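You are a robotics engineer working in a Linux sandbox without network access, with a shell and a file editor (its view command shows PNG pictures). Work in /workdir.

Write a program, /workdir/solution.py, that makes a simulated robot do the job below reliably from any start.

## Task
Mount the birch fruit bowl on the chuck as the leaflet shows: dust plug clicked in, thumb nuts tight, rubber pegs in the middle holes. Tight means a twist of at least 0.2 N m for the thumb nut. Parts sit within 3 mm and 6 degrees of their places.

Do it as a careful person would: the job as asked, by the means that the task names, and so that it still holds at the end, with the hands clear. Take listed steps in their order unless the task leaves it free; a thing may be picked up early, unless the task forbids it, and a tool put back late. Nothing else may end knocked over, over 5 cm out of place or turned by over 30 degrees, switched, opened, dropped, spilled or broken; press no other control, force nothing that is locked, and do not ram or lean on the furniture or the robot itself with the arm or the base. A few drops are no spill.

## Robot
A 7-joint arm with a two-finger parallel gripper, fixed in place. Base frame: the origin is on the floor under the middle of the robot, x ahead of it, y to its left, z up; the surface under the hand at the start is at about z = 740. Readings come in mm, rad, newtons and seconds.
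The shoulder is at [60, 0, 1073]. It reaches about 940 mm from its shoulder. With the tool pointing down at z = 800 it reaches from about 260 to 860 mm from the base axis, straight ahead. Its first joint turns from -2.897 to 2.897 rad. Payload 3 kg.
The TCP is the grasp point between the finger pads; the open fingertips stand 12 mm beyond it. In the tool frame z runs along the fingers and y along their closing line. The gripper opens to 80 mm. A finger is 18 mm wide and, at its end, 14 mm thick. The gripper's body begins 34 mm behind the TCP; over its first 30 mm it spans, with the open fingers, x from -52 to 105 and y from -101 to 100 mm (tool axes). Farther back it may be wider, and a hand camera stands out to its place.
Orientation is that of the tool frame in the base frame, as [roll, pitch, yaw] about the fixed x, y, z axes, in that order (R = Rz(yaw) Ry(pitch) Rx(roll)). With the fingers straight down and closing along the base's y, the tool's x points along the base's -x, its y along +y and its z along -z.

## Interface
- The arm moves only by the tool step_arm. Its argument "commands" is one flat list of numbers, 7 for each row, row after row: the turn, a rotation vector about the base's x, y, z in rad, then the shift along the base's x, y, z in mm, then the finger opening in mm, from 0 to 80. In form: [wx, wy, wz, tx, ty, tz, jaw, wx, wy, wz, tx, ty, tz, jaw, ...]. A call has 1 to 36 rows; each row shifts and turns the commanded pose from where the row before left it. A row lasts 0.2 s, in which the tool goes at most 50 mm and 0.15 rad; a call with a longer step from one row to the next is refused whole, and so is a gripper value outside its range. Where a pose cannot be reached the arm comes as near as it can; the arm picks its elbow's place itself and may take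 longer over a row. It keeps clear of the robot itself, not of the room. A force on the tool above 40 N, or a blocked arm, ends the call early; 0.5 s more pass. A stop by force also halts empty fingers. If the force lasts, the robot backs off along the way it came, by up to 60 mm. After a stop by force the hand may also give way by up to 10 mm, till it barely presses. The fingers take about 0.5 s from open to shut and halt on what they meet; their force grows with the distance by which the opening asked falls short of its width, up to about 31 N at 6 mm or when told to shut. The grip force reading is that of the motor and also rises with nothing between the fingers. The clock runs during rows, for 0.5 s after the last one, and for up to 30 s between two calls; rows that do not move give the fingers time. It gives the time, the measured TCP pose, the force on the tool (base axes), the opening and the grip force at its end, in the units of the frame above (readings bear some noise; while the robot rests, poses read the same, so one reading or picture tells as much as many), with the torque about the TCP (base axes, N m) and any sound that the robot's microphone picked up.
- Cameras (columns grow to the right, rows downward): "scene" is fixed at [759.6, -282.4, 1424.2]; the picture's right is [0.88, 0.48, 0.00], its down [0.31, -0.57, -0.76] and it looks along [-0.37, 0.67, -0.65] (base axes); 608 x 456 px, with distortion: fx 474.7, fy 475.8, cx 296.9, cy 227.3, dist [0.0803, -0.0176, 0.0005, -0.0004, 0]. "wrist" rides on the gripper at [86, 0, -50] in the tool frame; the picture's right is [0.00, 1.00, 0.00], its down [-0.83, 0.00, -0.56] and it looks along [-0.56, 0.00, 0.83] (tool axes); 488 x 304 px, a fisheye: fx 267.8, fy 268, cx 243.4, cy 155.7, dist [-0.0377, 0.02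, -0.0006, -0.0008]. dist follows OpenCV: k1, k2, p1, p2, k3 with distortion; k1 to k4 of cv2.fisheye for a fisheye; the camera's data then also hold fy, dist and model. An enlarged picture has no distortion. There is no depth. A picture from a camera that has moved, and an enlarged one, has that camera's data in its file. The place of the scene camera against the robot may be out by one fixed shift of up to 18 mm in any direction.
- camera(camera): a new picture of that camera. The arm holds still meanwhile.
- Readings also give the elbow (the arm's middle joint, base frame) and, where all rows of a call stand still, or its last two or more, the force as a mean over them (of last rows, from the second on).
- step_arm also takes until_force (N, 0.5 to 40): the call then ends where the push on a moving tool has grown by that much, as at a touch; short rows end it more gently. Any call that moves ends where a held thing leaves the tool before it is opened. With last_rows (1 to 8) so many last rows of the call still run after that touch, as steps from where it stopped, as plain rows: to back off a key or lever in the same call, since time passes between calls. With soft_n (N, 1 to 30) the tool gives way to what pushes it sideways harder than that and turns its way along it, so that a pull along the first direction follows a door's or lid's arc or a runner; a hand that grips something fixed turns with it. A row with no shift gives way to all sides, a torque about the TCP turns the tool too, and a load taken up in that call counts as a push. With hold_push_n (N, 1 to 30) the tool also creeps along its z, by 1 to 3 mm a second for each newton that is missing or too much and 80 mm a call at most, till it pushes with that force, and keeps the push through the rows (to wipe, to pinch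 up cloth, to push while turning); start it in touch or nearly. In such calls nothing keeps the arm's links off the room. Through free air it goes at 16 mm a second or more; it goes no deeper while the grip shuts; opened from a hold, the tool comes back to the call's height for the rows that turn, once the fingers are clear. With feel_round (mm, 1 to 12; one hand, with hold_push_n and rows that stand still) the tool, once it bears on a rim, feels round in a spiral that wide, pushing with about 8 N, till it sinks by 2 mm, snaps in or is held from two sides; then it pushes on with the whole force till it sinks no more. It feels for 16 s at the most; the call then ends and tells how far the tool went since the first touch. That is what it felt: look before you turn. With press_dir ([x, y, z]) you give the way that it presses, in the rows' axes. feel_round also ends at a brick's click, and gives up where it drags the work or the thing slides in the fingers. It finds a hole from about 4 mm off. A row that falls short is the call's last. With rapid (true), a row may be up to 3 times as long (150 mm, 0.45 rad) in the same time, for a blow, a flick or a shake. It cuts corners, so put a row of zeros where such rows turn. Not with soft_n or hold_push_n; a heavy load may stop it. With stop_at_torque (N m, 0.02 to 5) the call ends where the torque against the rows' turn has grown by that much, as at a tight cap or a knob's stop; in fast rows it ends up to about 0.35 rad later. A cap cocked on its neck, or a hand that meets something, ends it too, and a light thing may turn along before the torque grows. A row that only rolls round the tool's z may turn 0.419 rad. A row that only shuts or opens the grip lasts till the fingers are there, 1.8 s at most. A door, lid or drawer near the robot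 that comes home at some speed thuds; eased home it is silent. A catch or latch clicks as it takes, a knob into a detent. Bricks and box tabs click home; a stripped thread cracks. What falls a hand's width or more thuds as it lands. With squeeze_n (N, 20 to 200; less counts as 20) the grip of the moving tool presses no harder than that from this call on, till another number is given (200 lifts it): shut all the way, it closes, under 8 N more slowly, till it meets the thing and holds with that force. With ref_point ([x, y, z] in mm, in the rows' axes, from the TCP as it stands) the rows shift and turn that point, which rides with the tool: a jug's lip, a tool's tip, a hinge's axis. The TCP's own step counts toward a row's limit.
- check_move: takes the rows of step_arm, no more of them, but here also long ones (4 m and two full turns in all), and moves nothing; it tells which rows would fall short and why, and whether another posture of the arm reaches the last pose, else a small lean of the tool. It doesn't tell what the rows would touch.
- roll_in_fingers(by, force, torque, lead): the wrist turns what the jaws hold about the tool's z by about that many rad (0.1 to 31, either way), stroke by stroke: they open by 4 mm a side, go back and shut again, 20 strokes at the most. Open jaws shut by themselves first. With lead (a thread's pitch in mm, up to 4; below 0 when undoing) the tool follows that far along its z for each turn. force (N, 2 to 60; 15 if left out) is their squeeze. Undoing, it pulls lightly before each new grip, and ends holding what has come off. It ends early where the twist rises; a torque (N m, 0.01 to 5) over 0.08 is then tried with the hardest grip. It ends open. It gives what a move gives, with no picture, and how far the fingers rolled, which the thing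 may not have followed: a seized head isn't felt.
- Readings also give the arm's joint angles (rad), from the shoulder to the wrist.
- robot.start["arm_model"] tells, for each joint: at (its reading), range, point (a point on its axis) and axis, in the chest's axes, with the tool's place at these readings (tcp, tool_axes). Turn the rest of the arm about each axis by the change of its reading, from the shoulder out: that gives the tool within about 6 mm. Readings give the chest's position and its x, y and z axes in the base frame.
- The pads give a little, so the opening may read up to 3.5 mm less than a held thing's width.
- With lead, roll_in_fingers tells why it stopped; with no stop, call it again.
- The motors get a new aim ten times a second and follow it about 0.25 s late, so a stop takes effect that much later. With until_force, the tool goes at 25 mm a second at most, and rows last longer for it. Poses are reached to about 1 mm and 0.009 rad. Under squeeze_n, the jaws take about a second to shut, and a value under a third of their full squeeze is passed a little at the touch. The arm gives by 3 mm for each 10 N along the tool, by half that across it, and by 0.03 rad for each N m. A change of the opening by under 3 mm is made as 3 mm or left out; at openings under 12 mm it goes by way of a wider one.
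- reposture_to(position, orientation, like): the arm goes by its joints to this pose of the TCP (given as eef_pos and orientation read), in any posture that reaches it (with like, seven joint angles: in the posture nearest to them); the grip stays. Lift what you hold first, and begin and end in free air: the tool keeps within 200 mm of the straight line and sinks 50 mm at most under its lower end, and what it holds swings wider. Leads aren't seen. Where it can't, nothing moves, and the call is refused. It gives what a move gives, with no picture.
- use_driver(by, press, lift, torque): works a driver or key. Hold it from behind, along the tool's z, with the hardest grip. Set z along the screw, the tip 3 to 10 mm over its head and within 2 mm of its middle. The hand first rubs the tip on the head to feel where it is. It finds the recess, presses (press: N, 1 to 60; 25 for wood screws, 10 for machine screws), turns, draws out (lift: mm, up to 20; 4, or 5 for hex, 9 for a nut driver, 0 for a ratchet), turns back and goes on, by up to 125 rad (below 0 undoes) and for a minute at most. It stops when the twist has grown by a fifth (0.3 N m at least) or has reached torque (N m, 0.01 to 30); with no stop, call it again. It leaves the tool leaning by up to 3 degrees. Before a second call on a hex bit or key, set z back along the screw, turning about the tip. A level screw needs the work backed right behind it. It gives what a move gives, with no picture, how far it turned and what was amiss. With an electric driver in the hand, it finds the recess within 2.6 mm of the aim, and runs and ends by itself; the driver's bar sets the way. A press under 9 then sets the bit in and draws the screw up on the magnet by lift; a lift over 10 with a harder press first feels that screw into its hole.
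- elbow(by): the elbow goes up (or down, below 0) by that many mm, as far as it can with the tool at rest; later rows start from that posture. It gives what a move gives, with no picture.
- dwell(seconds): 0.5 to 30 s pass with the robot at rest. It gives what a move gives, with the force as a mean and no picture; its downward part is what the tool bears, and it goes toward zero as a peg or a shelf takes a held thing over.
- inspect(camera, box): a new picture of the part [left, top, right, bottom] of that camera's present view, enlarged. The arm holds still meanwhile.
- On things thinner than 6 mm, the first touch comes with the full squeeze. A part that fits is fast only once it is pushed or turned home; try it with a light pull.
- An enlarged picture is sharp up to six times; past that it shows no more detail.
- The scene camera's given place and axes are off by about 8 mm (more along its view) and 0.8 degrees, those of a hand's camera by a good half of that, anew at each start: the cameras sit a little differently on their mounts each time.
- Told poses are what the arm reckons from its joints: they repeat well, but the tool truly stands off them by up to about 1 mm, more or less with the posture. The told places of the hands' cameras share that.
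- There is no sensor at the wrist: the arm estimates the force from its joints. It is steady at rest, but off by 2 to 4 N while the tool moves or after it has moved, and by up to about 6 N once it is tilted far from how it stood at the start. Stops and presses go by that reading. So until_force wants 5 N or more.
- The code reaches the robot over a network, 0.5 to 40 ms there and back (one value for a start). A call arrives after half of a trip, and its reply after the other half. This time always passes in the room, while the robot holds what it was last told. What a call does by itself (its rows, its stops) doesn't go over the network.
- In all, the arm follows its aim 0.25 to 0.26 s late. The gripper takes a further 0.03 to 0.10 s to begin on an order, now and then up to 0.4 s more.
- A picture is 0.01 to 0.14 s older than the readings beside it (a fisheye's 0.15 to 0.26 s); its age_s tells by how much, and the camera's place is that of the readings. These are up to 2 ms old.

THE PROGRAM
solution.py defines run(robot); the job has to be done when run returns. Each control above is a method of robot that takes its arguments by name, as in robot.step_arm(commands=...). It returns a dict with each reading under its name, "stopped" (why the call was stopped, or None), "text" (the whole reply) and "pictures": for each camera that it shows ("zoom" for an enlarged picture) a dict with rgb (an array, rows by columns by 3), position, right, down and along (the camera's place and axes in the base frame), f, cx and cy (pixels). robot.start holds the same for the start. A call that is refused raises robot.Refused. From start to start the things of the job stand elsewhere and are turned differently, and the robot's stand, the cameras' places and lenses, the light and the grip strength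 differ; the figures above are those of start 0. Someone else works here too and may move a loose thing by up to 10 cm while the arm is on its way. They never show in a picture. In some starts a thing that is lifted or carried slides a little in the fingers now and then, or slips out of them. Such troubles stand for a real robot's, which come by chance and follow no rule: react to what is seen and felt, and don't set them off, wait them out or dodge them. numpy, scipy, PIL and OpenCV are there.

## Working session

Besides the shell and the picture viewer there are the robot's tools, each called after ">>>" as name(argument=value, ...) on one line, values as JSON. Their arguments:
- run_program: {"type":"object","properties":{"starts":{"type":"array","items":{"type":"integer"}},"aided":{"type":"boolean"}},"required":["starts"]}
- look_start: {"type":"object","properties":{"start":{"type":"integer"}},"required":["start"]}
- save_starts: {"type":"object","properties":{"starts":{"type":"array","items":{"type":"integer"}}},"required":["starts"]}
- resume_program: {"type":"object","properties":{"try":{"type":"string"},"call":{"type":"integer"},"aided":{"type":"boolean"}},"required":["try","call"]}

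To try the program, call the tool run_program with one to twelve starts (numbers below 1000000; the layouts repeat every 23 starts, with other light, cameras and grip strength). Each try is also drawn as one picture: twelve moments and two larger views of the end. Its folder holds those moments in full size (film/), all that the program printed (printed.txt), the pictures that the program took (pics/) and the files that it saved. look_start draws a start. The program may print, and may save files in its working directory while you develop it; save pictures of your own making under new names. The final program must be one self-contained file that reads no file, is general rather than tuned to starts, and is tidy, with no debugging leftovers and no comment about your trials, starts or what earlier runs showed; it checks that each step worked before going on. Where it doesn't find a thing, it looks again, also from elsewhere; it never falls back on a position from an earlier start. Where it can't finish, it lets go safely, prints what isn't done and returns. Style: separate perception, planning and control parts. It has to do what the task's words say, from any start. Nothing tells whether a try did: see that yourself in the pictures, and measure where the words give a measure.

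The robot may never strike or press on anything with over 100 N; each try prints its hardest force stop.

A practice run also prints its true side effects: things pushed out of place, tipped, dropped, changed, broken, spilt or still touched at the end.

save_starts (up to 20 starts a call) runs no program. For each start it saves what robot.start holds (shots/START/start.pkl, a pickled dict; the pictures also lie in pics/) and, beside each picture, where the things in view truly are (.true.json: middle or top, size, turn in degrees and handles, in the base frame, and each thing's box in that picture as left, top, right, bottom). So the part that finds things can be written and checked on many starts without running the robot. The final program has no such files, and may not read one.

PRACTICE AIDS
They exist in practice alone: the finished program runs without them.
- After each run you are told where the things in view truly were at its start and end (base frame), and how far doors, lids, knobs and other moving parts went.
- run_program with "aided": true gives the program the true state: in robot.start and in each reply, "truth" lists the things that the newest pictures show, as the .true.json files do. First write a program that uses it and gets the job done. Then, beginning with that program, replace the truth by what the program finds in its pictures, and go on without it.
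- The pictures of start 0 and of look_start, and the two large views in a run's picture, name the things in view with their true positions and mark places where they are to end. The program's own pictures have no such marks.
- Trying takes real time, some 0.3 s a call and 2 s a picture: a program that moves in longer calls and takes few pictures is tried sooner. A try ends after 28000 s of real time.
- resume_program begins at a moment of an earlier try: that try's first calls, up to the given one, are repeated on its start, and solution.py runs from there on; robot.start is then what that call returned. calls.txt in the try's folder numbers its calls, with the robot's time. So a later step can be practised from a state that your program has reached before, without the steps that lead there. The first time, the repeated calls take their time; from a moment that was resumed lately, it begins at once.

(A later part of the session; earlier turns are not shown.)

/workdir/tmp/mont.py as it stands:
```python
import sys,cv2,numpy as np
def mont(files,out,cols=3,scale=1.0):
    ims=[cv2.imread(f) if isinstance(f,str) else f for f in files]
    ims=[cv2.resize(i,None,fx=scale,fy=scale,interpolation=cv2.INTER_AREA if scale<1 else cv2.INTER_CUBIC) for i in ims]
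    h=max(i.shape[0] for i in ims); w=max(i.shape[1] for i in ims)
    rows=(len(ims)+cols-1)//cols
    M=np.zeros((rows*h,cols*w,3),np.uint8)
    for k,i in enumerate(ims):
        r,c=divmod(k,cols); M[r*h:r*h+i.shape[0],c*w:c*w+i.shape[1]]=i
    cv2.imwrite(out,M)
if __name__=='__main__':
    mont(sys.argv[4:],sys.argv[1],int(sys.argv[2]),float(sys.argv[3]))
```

View /workdir/tmp/a.png

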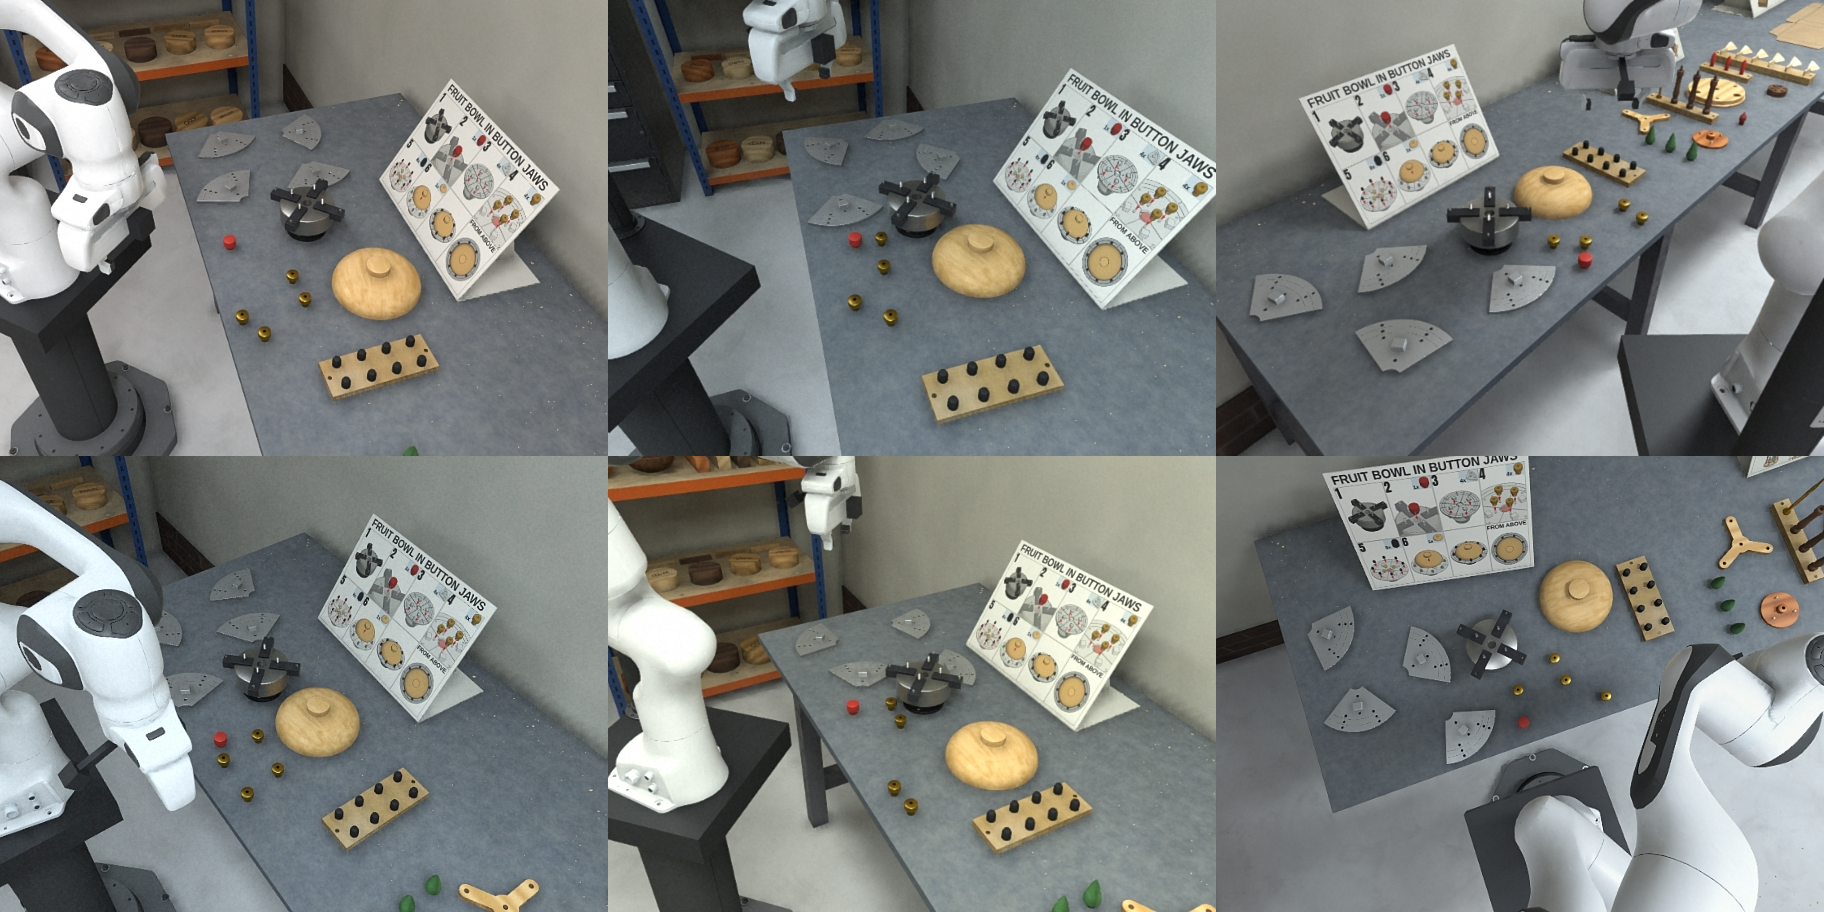

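View /workdir/tmp/b.png

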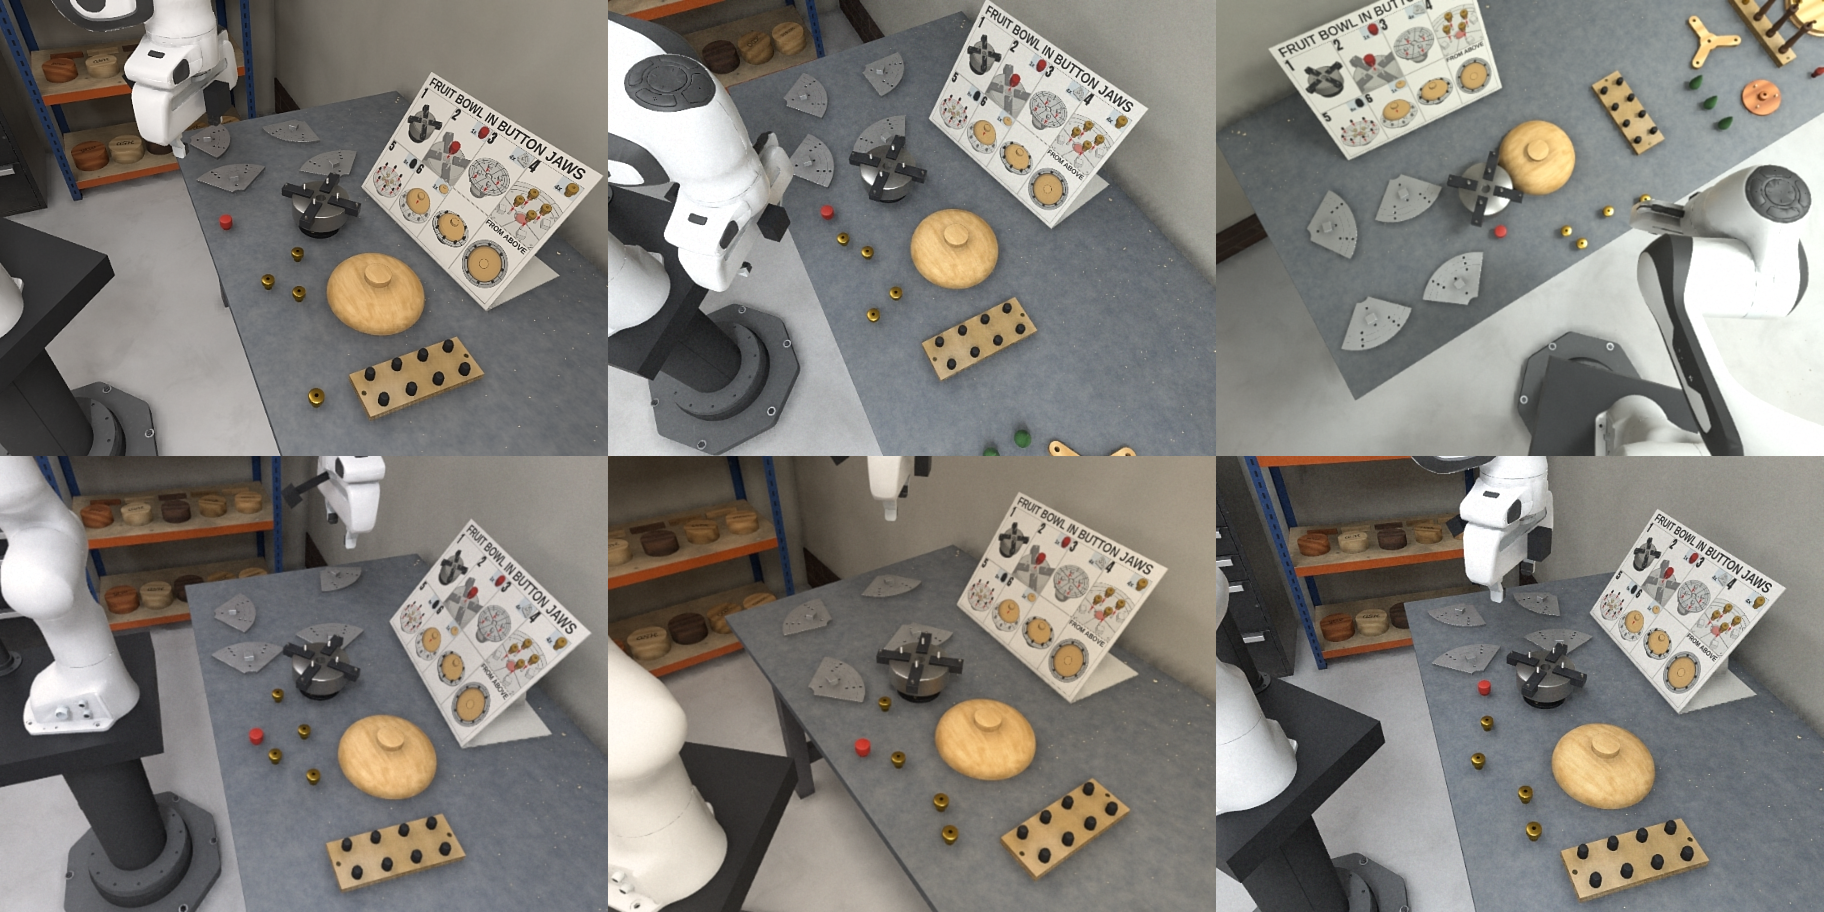

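```bash
cd /workdir; cat > devlib.py <<'E'
import numpy as np, pickle
from scipy.spatial.transform import Rotation as Rot
def Rof(r): return Rot.from_euler('xyz',r['orientation']).as_matrix()
def down(psi,pitch=0.0):
    return Rot.from_euler('z',psi).as_matrix()@Rot.from_euler('y',pitch).as_matrix()@np.diag([-1.,1,-1])
class Dev:
    def __init__(s,robot):
        s.r=robot; s.st=robot.start; s.jaw=80; s.log=[]
    @property
    def p(s): return np.array(s.st['eef_pos'])
    @property
    def R(s): return Rof(s.st)
    def psi(s): R=s.R; return np.arctan2(-R[1,0],-R[0,0])
    def step(s,rows,**k):
        s.st=s.r.step_arm(commands=[float(x) for x in np.ravel(rows)],**k); s.show(); return s.st
    def show(s,tag=''):
        r=s.st; print(tag,'t',r['t'],r['eef_pos'],r['orientation'],'F',r['contact_force'],'T',r['wrist_torque'],'w',r['width'],r['grip_force'],'q',r['joint angles'],'|',r['stopped'],{k:v for k,v in r.items() if k not in('t','eef_pos','orientation','contact_force','wrist_torque','width','grip_force','joint angles','stopped','text','truth','pictures','elbow','chest position','chest axes','arm_model')}, list(r.get('pictures',{})))
    def go(s,p,psi=None,pitch=0.0,jaw=None,v=40,**k):
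        if jaw is not None: s.jaw=jaw
        if psi is None: psi=s.psi()
        p=np.array(p,float); d=p-s.p
        q=s.st['joint angles']; cur=s.psi()
        az0=np.arctan2(s.p[1],s.p[0]); az1=np.arctan2(p[1],p[0])
        dpsi=(psi-cur+np.pi)%(2*np.pi)-np.pi
        q7=q[6]+(az1-az0)-dpsi
        if q7>2.05: dpsi+=2*np.pi
        elif q7<-3.62: dpsi-=2*np.pi
        R0=s.R; R1=down(psi,pitch)
        res=Rot.from_matrix((Rot.from_euler('z',-dpsi).as_matrix()@R1)@R0.T).as_rotvec()
        n=int(max(1,np.ceil(np.linalg.norm(d)/v),np.ceil((abs(dpsi)+np.linalg.norm(res))/0.14)))
        Rs=[Rot.from_euler('z',dpsi*i/n)*Rot.from_rotvec(res*i/n) for i in range(n+1)]
        rows=[list((Rs[i+1]*Rs[i].inv()).as_rotvec())+list(d/n)+[s.jaw] for i in range(n)]
        for i in range(0,n,36): s.step(rows[i:i+36],**k)
        return s.st
    def grip(s,w,**k):
        s.jaw=w; return s.step([[0]*6+[w]],**k)
    def keep(s,r,name,tag):
        pic=r['pictures'][name]
        s.log.append(dict(tag=tag,pic=pic,p=s.p,R=s.R,truth=r.get('truth'),q=s.st['joint angles'],w=s.st['width']))
        return pic
    def cam(s,c='wrist',tag=''): return s.keep(s.r.camera(camera=c),c,tag)
    def zoom(s,box,c='wrist',tag=''): return s.keep(s.r.inspect(camera=c,box=[int(b) for b in box]),'zoom',tag)
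    def project(s,P):
        R=s.R; c=s.p+R@np.array([86,0,-50.]); A=np.array([[0,1,0],[-.828,0,-.561],[-.561,0,.828]])@R.T
        v=A@(np.array(P)-c); r=np.hypot(v[0],v[1]); th=np.arctan2(r,v[2]); td=th*(1-0.0377*th**2+0.02*th**4)
        return np.array([243.4,155.7])+268*td*v[:2]/max(r,1e-9), np.linalg.norm(v)
    def zoom_at(s,P,half,tag=''):
        u,d=s.project(P); h=max(268*half/d,25); w=h*488/304
        box=[max(0,u[0]-w),max(0,u[1]-h),min(488,u[0]+w),min(304,u[1]+h)]
        return s.zoom(box,tag=tag)
    def aim(s,P,psi,dist,pitch=0.0):
        R=down(psi,pitch); c=np.array(P)-dist*(R@np.array([-.561,0,.828])); p=c-R@np.array([86,0,-50.])
        return s.go(p,psi,pitch)
    def save(s,n='log.pkl'): pickle.dump(s.log,open(n,'wb'))
E
cat > solution.py <<'E'
import sys; sys.path.insert(0,'/workdir')
import numpy as np
from devlib import *
def run(robot):
    d=Dev(robot)
    d.go([480,480,1050],np.radians(45),pitch=-0.15)
    print(d.st['text'])
    d.cam()
    for b in ([60,0,250,120],[240,0,430,120],[60,90,250,210],[240,90,430,210],[140,50,340,175]): d.zoom(b)
    d.go([430,430,1000],np.radians(45))
    d.cam()
    d.save()
E
```

```text
(no output)
```

>>> run_program(starts=[0], aided=true)

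```text
start 0: the program ran to its end; ended at 3 s after 9 calls; force stops 0; side effects: none; picture: runs/003_start0/film.png
truly, at the start (base frame, mm): jaw plate middle [215.0, 478.0, 750.0], turned 142.0 degrees; jaw plate middle [372.0, 646.0, 750.0], turned 118.0 degrees; jaw plate middle [245.0, 802.0, 750.0], turned -105.0 degrees; jaw plate middle [80.0, 637.0, 750.0], turned -83.0 degrees; rubber peg middle [643.0, 127.0, 761.0], turned -45.0 degrees; rubber peg middle [676.0, 95.0, 761.0], turned -45.0 degrees; rubber peg middle [679.0, 163.0, 761.0], turned -45.0 degrees; rubber peg middle [711.0, 130.0, 761.0], turned -45.0 degrees; rubber peg middle [714.0, 198.0, 761.0], turned -45.0 degrees; rubber peg middle [747.0, 165.0, 761.0], turned -45.0 degrees; rubber peg middle [750.0, 233.0, 761.0], turned -45.0 degrees; rubber peg middle [782.0, 201.0, 761.0], turned -45.0 degrees; birch fruit bowl middle [607.0, 319.0, 772.0], turned -24.0 degrees; dust plug middle [306.0, 394.0, 753.0], turned -93.0 degrees; thumb nut middle [368.0, 302.0, 752.0], turned -28.0 degrees; thumb nut middle [405.0, 209.0, 752.0], turned -158.0 degrees
truly, at the end (base frame, mm): jaw plate middle [215.0, 478.0, 750.0], turned 142.0 degrees; jaw plate middle [372.0, 646.0, 750.0], turned 118.0 degrees; jaw plate middle [245.0, 802.0, 750.0], turned -105.0 degrees; jaw plate middle [80.0, 637.0, 750.0], turned -83.0 degrees; rubber peg middle [643.0, 127.0, 761.0], turned -45.0 degrees; rubber peg middle [676.0, 95.0, 761.0], turned -45.0 degrees; rubber peg middle [679.0, 163.0, 761.0], turned -45.0 degrees; rubber peg middle [711.0, 130.0, 761.0], turned -45.0 degrees; rubber peg middle [714.0, 198.0, 761.0], turned -45.0 degrees; rubber peg middle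 [747.0, 165.0, 761.0], turned -45.0 degrees; rubber peg middle [750.0, 233.0, 761.0], turned -45.0 degrees; rubber peg middle [782.0, 201.0, 761.0], turned -45.0 degrees; birch fruit bowl middle [607.0, 319.0, 772.0], turned -24.0 degrees; dust plug middle [306.0, 394.0, 753.0], turned -93.0 degrees; thumb nut middle [368.0, 302.0, 752.0], turned -28.0 degrees; thumb nut middle [405.0, 209.0, 752.0], turned -158.0 degrees
 t 2.0 [479.8, 480.2, 1049.7] [-3.14, 0.15, -2.358] F [-1.5, -0.8, 1.2] T [0.08, -0.35, -0.06] w 80.2 0.0 q [0.737, 0.213, 0.126, 1.892, -0.051, 0.89, 0.105] | None {"joints allow a turn about the tool's z of": [1.92, -3.84]} []
t: 2.0
eef_pos: [479.8, 480.2, 1049.7]
orientation: [-3.14, 0.15, -2.358]
contact_force: [-1.5, -0.8, 1.2]
wrist_torque: [0.08, -0.35, -0.06]
width: 80.2
grip_force: 0.0
joint angles: [0.737, 0.213, 0.126, 1.892, -0.051, 0.89, 0.105]
elbow: [162.1, 106.1, 1365.1]
joints allow a turn about the tool's z of: [1.92, -3.84]
chest position: [0.1, -0.1, 1073.0]
chest axes: [[1.0, 0.0, 0.0], [0.0, 1.0, 0.0], [0.0, 0.0, 1.0]]
 t 3.2 [430.1, 429.4, 999.4] [3.138, 0.0, -2.356] F [-1.7, -1.4, 0.5] T [0.2, -0.18, 0.1] w 80.2 0.1 q [0.726, 0.134, 0.136, 2.093, -0.019, 0.915, 0.087] | None {"joints allow a turn about the tool's z of": [1.92, -3.665]} []
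```

```bash
cd /workdir; ls runs/003_start0 runs/003_start0/pics; python3 tmp/mont.py tmp/a.png 3 1.2 runs/003_start0/pics/00[1-9]*.png
```

```text
runs/003_start0:
calls.txt
film
film.png
log.pkl
pics
printed.txt
solution.py

runs/003_start0/pics:
000_scene.json
000_scene.png
000_wrist.json
000_wrist.png
002_wrist.json
002_wrist.png
003_zoom.json
003_zoom.png
004_zoom.json
004_zoom.png
005_zoom.json
005_zoom.png
006_zoom.json
006_zoom.png
007_zoom.json
007_zoom.png
009_wrist.json
009_wrist.png
```

View /workdir/tmp/a.png

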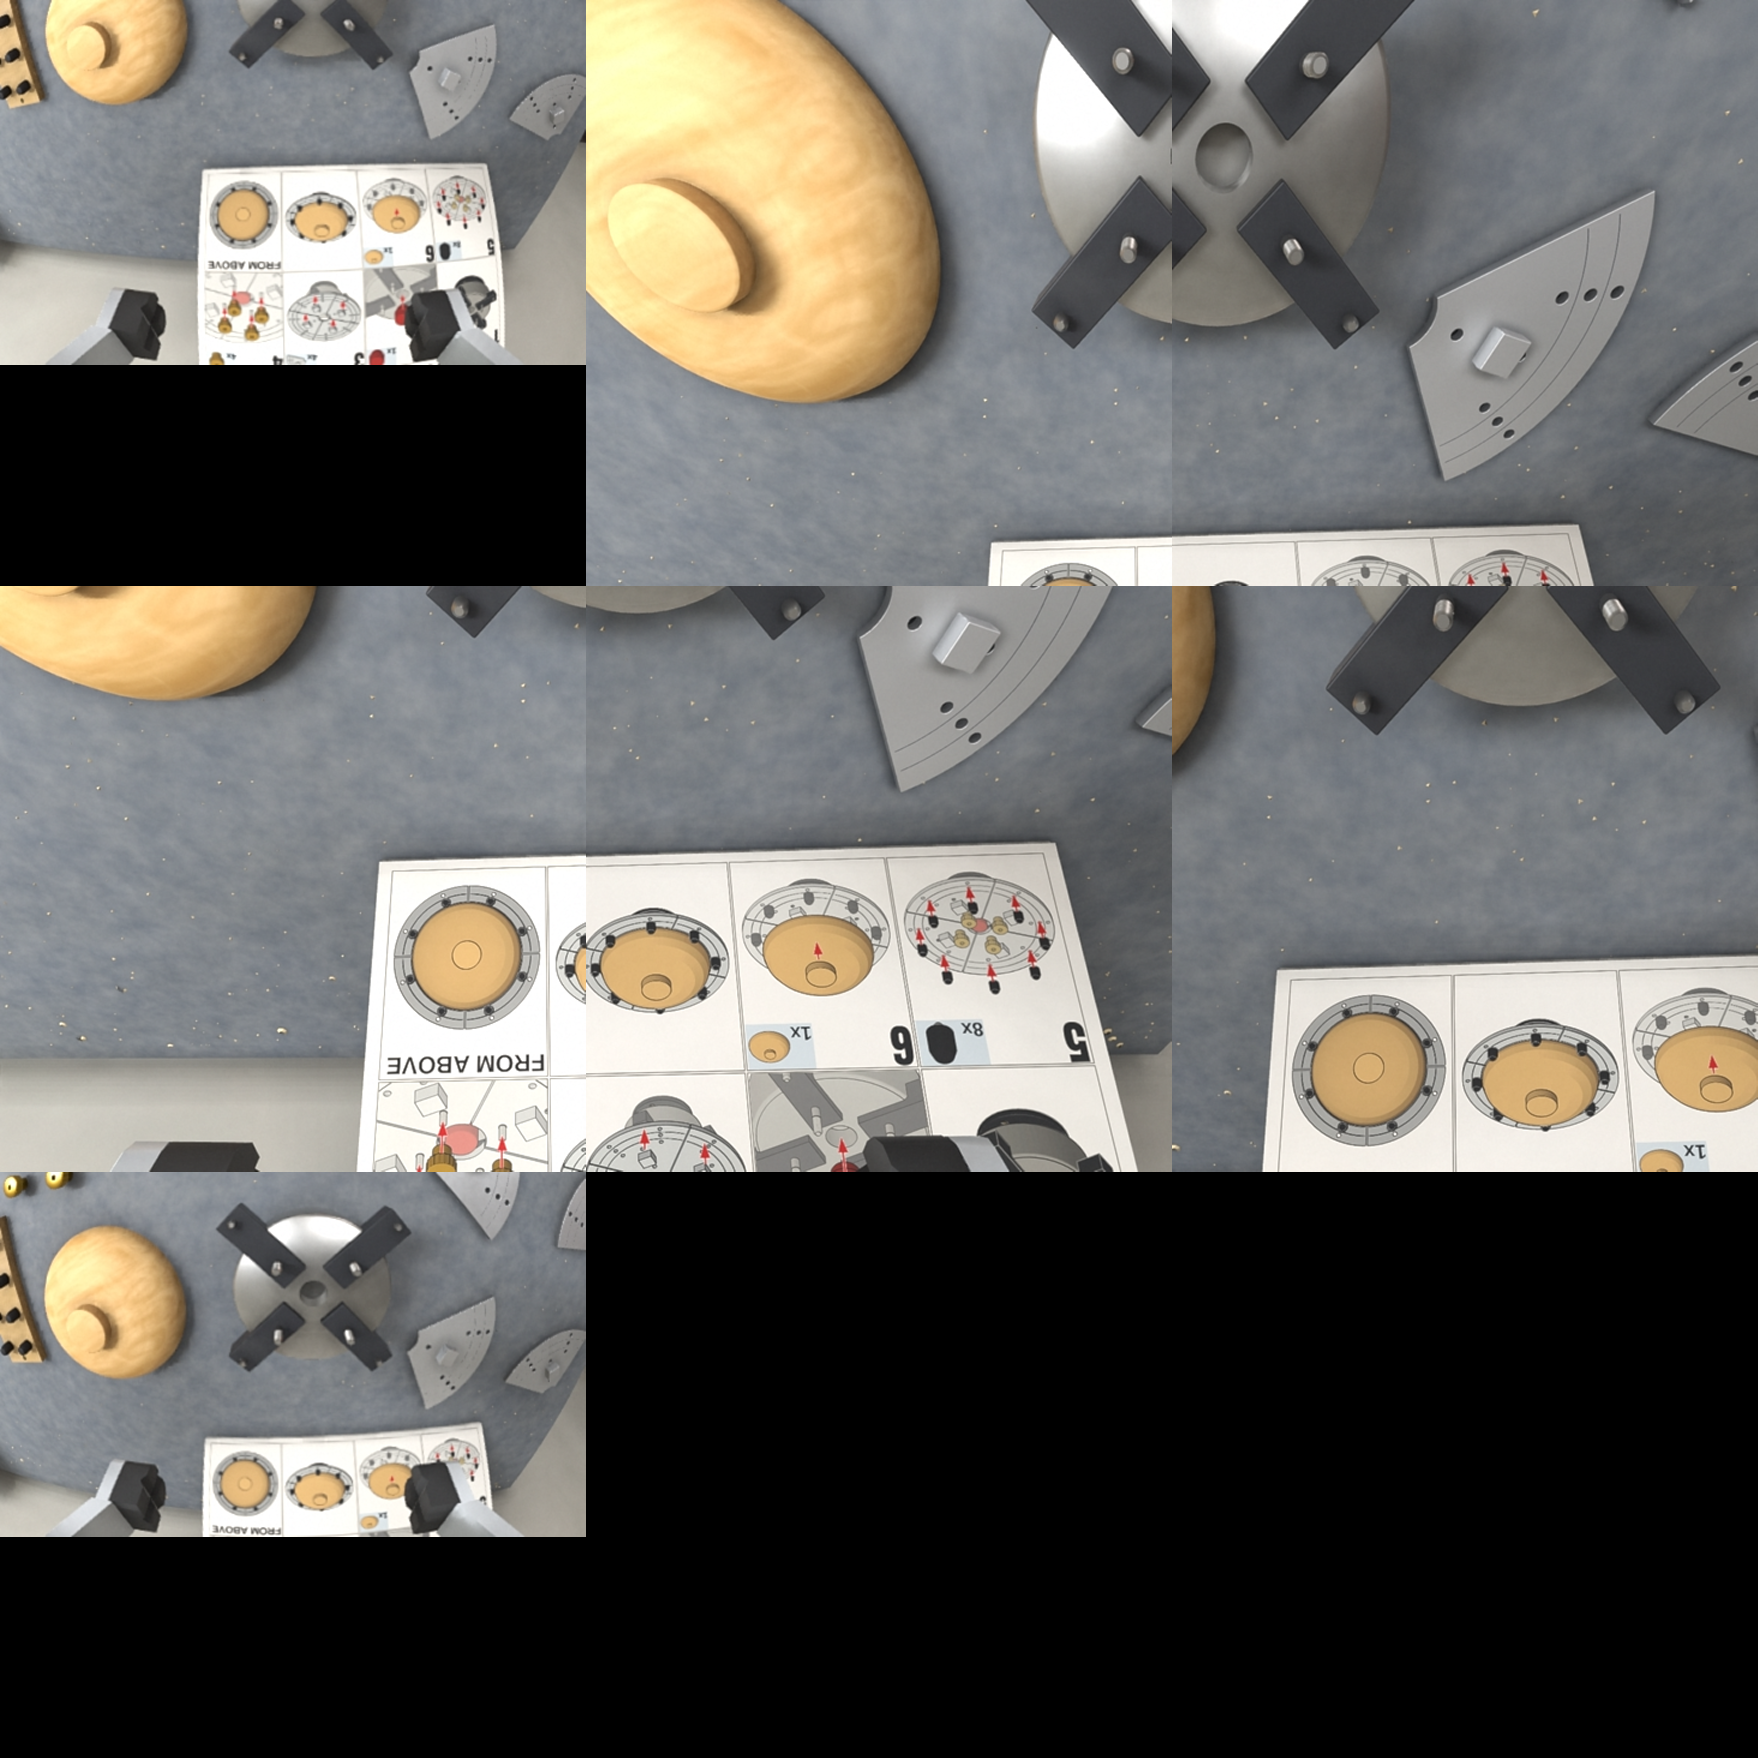

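```bash
cd /workdir; cat > an.py <<'E'
import numpy as np, pickle, cv2
def axes(pic): return np.array([pic['right'],pic['down'],pic['along']],float)
def ray(pic,uv):
    uv=np.atleast_2d(np.array(uv,float))
    x=(uv[:,0]-pic['cx'])/pic['f']; y=(uv[:,1]-pic['cy'])/pic.get('fy',pic['f'])
    m=pic.get('model')
    if m=='fisheye':
        k=pic['dist']; td=np.hypot(x,y); th=td.copy()
        for _ in range(10): th=td/(1+k[0]*th**2+k[1]*th**4+k[2]*th**6+k[3]*th**8)
        s=np.sin(th)/np.maximum(td,1e-9); v=np.c_[x*s,y*s,np.cos(th)]
    elif m=='radial':
        p=cv2.undistortPoints(np.c_[x,y].reshape(-1,1,2),np.eye(3),np.array(pic['dist'],float)).reshape(-1,2); v=np.c_[p,np.ones(len(p))]
    else: v=np.c_[x,y,np.ones(len(x))]
    v=v@axes(pic); return v/np.linalg.norm(v,axis=1)[:,None]
def onz(pic,uv,z):
    d=ray(pic,uv); c=np.array(pic['position']); return c+d*((z-c[2])/d[:,2])[:,None]
def proj(pic,P):
    v=(np.atleast_2d(P)-np.array(pic['position']))@axes(pic).T
    m=pic.get('model')
    if m=='fisheye':
        k=pic['dist']; r=np.hypot(v[:,0],v[:,1]); th=np.arctan2(r,v[:,2]); td=th*(1+k[0]*th**2+k[1]*th**4+k[2]*th**6+k[3]*th**8); xy=v[:,:2]*(td/np.maximum(r,1e-9))[:,None]
    else:
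        xy=v[:,:2]/v[:,2:]
        if m=='radial':
            k=pic['dist']; r2=(xy**2).sum(1); x,y=xy.T; g=1+k[0]*r2+k[1]*r2**2+k[4]*r2**3
            xy=np.c_[x*g+2*k[2]*x*y+k[3]*(r2+2*x*x),y*g+k[2]*(r2+2*y*y)+2*k[3]*x*y]
    return xy*[pic['f'],pic.get('fy',pic['f'])]+[pic['cx'],pic['cy']]
def tri(obs):
    A=np.zeros((3,3)); b=np.zeros(3)
    for pic,uv in obs:
        d=ray(pic,uv)[0]; M=np.eye(3)-np.outer(d,d); A+=M; b+=M@np.array(pic['position'])
    return np.linalg.solve(A,b)
def ortho(pic,c,z,half,res):
    n=int(2*half/res); g=(np.arange(n)-(n-1)/2)*res; X,Y=np.meshgrid(c[0]+g,c[1]-g)
    uv=proj(pic,np.c_[X.ravel(),Y.ravel(),np.full(X.size,z)]).reshape(n,n,2).astype(np.float32)
    return cv2.remap(pic['rgb'][...,::-1].copy(),uv[...,0],uv[...,1],cv2.INTER_CUBIC)
E
python3 - <<'E'
from an import *
L=pickle.load(open('runs/003_start0/log.pkl','rb'))
for l in L: print({k:v for k,v in l['pic'].items() if k!='rgb'},l['p'])
a=L[2]['pic']; b=L[-1]['pic']
print(tri([(a,((1223-1172)/1.2,155/1.2)),(b,(312/1.2,(1292-1172)/1.2))]))
import json
s=json.load(open('runs/002_start0/pics/006_zoom.json'))
print(tri([(a,((1223-1172)/1.2,155/1.2)),(s,(251,207))]))
E
```

```text
{'position': array([ 413.6,  415.2, 1086.9]), 'right': array([-0.7053,  0.709 , -0.0016]), 'down': array([0.52  , 0.5189, 0.6785]), 'along': array([ 0.4818,  0.4777, -0.7346]), 'f': 267.8, 'cx': 243.4, 'cy': 155.7, 'fy': 268.0, 'dist': array([-0.0377,  0.02  , -0.0006, -0.0008]), 'model': 'fisheye', 'age_s': 0.188} [ 479.8  480.2 1049.7]
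{'position': array([ 413.6,  415.2, 1086.9]), 'right': array([-0.7053,  0.7089, -0.0016]), 'down': array([0.5199, 0.5189, 0.6785]), 'along': array([ 0.4818,  0.4778, -0.7346]), 'f': 479.1, 'cx': 474.2, 'cy': 477.2, 'age_s': 0.198} [ 479.8  480.2 1049.7]
{'position': array([ 413.6,  415.1, 1086.9]), 'right': array([-0.7054,  0.7088, -0.0016]), 'down': array([0.5198, 0.519 , 0.6784]), 'along': array([ 0.4817,  0.4778, -0.7346]), 'f': 473.1, 'cx': 6.6, 'cy': 476.1, 'age_s': 0.174} [ 479.8  480.2 1049.7]
{'position': array([ 413.7,  415.1, 1086.9]), 'right': array([-0.7058,  0.7085, -0.0018]), 'down': array([0.5196, 0.5194, 0.6783]), 'along': array([ 0.4815,  0.4779, -0.7347]), 'f': 553.5, 'cx': 473.8, 'cy': 259.1, 'age_s': 0.194} [ 479.8  480.2 1049.7]
{'position': array([ 413.7,  415. , 1087. ]), 'right': array([-0.7059,  0.7083, -0.0018]), 'down': array([0.5195, 0.5196, 0.6782]), 'along': array([ 0.4813,  0.4779, -0.7348]), 'f': 547.4, 'cx': 6.8, 'cy': 259.1, 'age_s': 0.204} [ 479.8  480.2 1049.7]
{'position': array([ 413.7,  415. , 1087. ]), 'right': array([-0.7059,  0.7083, -0.0018]), 'down': array([0.5195, 0.5196, 0.6782]), 'along': array([ 0.4813,  0.4779, -0.7348]), 'f': 581.0, 'cx': 253.0, 'cy': 350.9, 'age_s': 0.204} [ 479.8  480.2 1049.7]
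{'position': array([ 368.8,  368.6, 1050. ]), 'right': array([-0.7077,  0.7065,  0.0025]), 'down': array([0.5857, 0.5847, 0.5614]), 'along': array([ 0.3951,  0.3987, -0.8276]), 'f': 267.8, 'cx': 243.4, 'cy': 155.7, 'fy': 268.0, 'dist': array([-0.0377,  0.02  , -0.0006, -0.0008]), 'model': 'fisheye', 'age_s': 0.187} [430.1 429.4 999.4]
[424.31375642 447.85444808 816.49822335]
[430.61912412 454.56804553 789.62973384]
```

```bash
cd /workdir; cat > solution.py <<'E'
import sys; sys.path.insert(0,'/workdir')
import numpy as np
from devlib import *
def run(robot):
    d=Dev(robot)
    rad=np.radians
    C=np.array([428,452,805.])
    for psi in (45,135,-45,200):
        d.aim(C,rad(psi),220); robot.dwell(seconds=1); d.cam(tag='chuck')
        d.zoom([124,36,364,276],tag='chuck')
    d.aim(C,rad(45),260,pitch=0.55); robot.dwell(seconds=1); d.cam(tag='chuck'); d.zoom([144,56,344,256],tag='chuck')
    for name,P,dist,h in (('plate',[215,478,746],240,110),('plug',[306,394,753],200,35),('nut',[368,302,752],180,35),('peg',[643,127,765],180,35),('bowl',[607,319,772],280,120)):
        d.go([P[0],P[1],950],rad(45))
        for psi in (45,-45):
            d.aim(P,rad(psi),dist); robot.dwell(seconds=1)
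            d.zoom([244-h,156-h,244+h,156+h],tag=name)
    d.go([430,450,1050],rad(45))
    d.go([500,520,1020],rad(45),pitch=-0.5); robot.dwell(seconds=1)
    d.cam(tag='leaflet')
    d.save()
E
```

```text
(no output)
```

>>> run_program(starts=[0])

```text
start 0: the program ran to its end; ended at 95 s after 59 calls; force stops 0; side effects: none; picture: runs/004_start0/film.png
truly, at the start (base frame, mm): jaw plate middle [215.0, 478.0, 750.0], turned 142.0 degrees; jaw plate middle [372.0, 646.0, 750.0], turned 118.0 degrees; jaw plate middle [245.0, 802.0, 750.0], turned -105.0 degrees; jaw plate middle [80.0, 637.0, 750.0], turned -83.0 degrees; rubber peg middle [643.0, 127.0, 761.0], turned -45.0 degrees; rubber peg middle [676.0, 95.0, 761.0], turned -45.0 degrees; rubber peg middle [679.0, 163.0, 761.0], turned -45.0 degrees; rubber peg middle [711.0, 130.0, 761.0], turned -45.0 degrees; rubber peg middle [714.0, 198.0, 761.0], turned -45.0 degrees; rubber peg middle [747.0, 165.0, 761.0], turned -45.0 degrees; rubber peg middle [750.0, 233.0, 761.0], turned -45.0 degrees; rubber peg middle [782.0, 201.0, 761.0], turned -45.0 degrees; birch fruit bowl middle [607.0, 319.0, 772.0], turned -24.0 degrees; dust plug middle [306.0, 394.0, 753.0], turned -93.0 degrees; thumb nut middle [368.0, 302.0, 752.0], turned -28.0 degrees; thumb nut middle [405.0, 209.0, 752.0], turned -158.0 degrees
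truly, at the end (base frame, mm): jaw plate middle [215.0, 478.0, 750.0], turned 142.0 degrees; jaw plate middle [372.0, 646.0, 750.0], turned 118.0 degrees; jaw plate middle [245.0, 802.0, 750.0], turned -105.0 degrees; jaw plate middle [80.0, 637.0, 750.0], turned -83.0 degrees; rubber peg middle [643.0, 127.0, 761.0], turned -45.0 degrees; rubber peg middle [676.0, 95.0, 761.0], turned -45.0 degrees; rubber peg middle [679.0, 163.0, 761.0], turned -45.0 degrees; rubber peg middle [711.0, 130.0, 761.0], turned -45.0 degrees; rubber peg middle [714.0, 198.0, 761.0], turned -45.0 degrees; rubber peg middle [747.0, 165.0, 761.0], turned -45.0 degrees; rubber peg middle [750.0, 233.0, 761.0], turned -45.0 degrees; rubber peg middle [782.0, 201.0, 761.0], turned -45.0 degrees; birch fruit bowl middle [607.0, 319.0, 772.0], turned -24.0 degrees; dust plug middle [306.0, 394.0, 753.0], turned -93.0 degrees; thumb nut middle [368.0, 302.0, 752.0], turned -28.0 degrees; thumb nut middle [405.0, 209.0, 752.0], turned -158.0 degrees
 F [-1.3, -0.9, 0.8] T [0.07, -0.13, -0.08] w 80.2 0.0 q [0.18, -0.188, 0.611, 2.595, 0.169, 0.71, -0.138] | None {"joints allow a turn about the tool's z of": [2.618, -3.491]} []
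 t 63.5 [357.5, 291.7, 850.4] [-3.14, 0.003, -2.354] F [-1.6, -0.6, 1.1] T [0.09, -0.27, 0.03] w 80.2 0.1 q [0.141, 0.096, 0.607, 2.676, -0.15, 0.387, 0.096] | None {"joints allow a turn about the tool's z of": [1.92, -4.363]} []
 t 67.9 [357.4, 312.0, 852.5] [-3.14, 0.002, 2.351] F [-2.8, -0.6, 0.9] T [0.17, -0.51, -0.08] w 80.2 0.1 q [0.351, 0.115, 0.438, 2.627, -0.122, 0.417, 1.689] | None {"joints allow a turn about the tool's z of": [0.349, -5.934]} []
 t 72.4 [643.3, 126.8, 949.7] [3.142, -0.003, -2.355] F [-2.4, -1.5, 0.9] T [0.1, -0.31, -0.07] w 80.2 0.1 q [-0.105, 0.305, 0.335, 2.012, -0.134, 0.846, -0.482] | None {"joints allow a turn about the tool's z of": [2.618, -3.665]} []
 t 73.5 [632.5, 116.7, 863.5] [3.14, 0.004, -2.355] F [-1.4, 0.4, 1.2] T [-0.02, -0.24, 0.11] w 80.2 0.1 q [-0.133, 0.433, 0.333, 2.093, -0.223, 0.648, -0.435] | None {"joints allow a turn about the tool's z of": [3.316, -3.665]} []
 t 78.0 [632.3, 137.2, 863.3] [-3.138, -0.003, 2.353] F [-1.1, -1.3, 1.6] T [0.2, -0.18, -0.05] w 80.2 0.0 q [0.182, 0.421, 0.054, 2.075, -0.035, 0.649, 1.049] | None {"joints allow a turn about the tool's z of": [1.745, -5.236]} []
 t 82.4 [607.5, 319.1, 949.8] [3.14, -0.005, -2.35] F [-1.8, -0.8, 1.1] T [0.0, -0.34, 0.01] w 80.2 0.1 q [0.182, 0.415, 0.38, 1.859, -0.19, 0.908, -0.141] | None {"joints allow a turn about the tool's z of": [2.269, -3.84]} []
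 t 83.3 [555.5, 269.3, 954.0] [3.14, 0.007, -2.361] F [-2.1, -0.4, 0.5] T [0.13, -0.24, -0.08] w 80.2 0.0 q [0.106, 0.208, 0.4, 2.145, -0.108, 0.803, -0.208] | None {"joints allow a turn about the tool's z of": [2.269, -4.014]} []
 t 87.7 [558.2, 368.8, 954.0] [-3.138, -0.003, 2.353] F [-0.7, -1.2, 2.4] T [0.13, -0.25, -0.12] w 80.2 0.0 q [0.422, 0.353, 0.23, 1.916, -0.098, 0.888, 1.491] | None {"joints allow a turn about the tool's z of": [0.698, -5.585]} []
 t 92.2 [428.5, 450.4, 1050.5] [-3.14, 0.002, -2.347] F [-1.5, -0.2, 0.8] T [0.13, -0.33, -0.09] w 80.2 0.0 q [0.405, 0.134, 0.499, 1.972, -0.077, 1.049, 0.143] | None {"joints allow a turn about the tool's z of": [1.92, -3.84]} []
 t 93.6 [501.1, 519.7, 1019.5] [3.136, 0.499, -2.363] F [-1.8, 0.0, 2.2] T [-0.13, -0.33, -0.32] w 80.2 0.1 q [0.478, 0.298, 0.391, 2.018, -0.368, 0.368, 0.36] | None {"joints allow a turn about the tool's z of": [2.618, -4.363]} []
```

```bash
cd /workdir; ls runs/004_start0/pics/*.png; python3 - <<'E'
import sys; sys.path.insert(0,'tmp')
from mont import mont
from an import *
L=pickle.load(open('runs/004_start0/log.pkl','rb'))
mont([l['pic']['rgb'][...,::-1].copy() for l in L if l['tag']=='chuck' and 'model' not in l['pic']]+[L[-1]['pic']['rgb'][...,::-1].copy()],'tmp/a.png',3,1.2)
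mont([l['pic']['rgb'][...,::-1].copy() for l in L if l['tag'] not in('chuck','leaflet')],'tmp/b.png',4,1.0)
E
cat runs/004_start0/calls.txt | head -20
```

```text
runs/004_start0/pics/000_scene.png
runs/004_start0/pics/000_wrist.png
runs/004_start0/pics/003_wrist.png
runs/004_start0/pics/004_zoom.png
runs/004_start0/pics/008_wrist.png
runs/004_start0/pics/009_zoom.png
runs/004_start0/pics/013_wrist.png
runs/004_start0/pics/014_zoom.png
runs/004_start0/pics/018_wrist.png
runs/004_start0/pics/019_zoom.png
runs/004_start0/pics/023_wrist.png
runs/004_start0/pics/024_zoom.png
runs/004_start0/pics/029_zoom.png
runs/004_start0/pics/033_zoom.png
runs/004_start0/pics/038_zoom.png
runs/004_start0/pics/042_zoom.png
runs/004_start0/pics/047_zoom.png
runs/004_start0/pics/051_zoom.png
runs/004_start0/pics/056_zoom.png
runs/004_start0/pics/059_zoom.png
runs/004_start0/pics/064_zoom.png
runs/004_start0/pics/068_zoom.png
runs/004_start0/pics/073_wrist.png
1 1.7 s step_arm
2 3.2 s dwell
3 3.2 s camera
4 3.2 s inspect
5 6.2 s step_arm
6 7.7 s dwell
7 7.7 s camera
8 7.7 s inspect
9 12.8 s step_arm
10 14.3 s dwell
11 14.3 s camera
12 14.3 s inspect
13 21.0 s step_arm
14 22.5 s dwell
15 22.5 s camera
16 22.5 s inspect
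17 27.8 s step_arm
18 29.3 s dwell
19 29.3 s camera
20 29.4 s inspect
```

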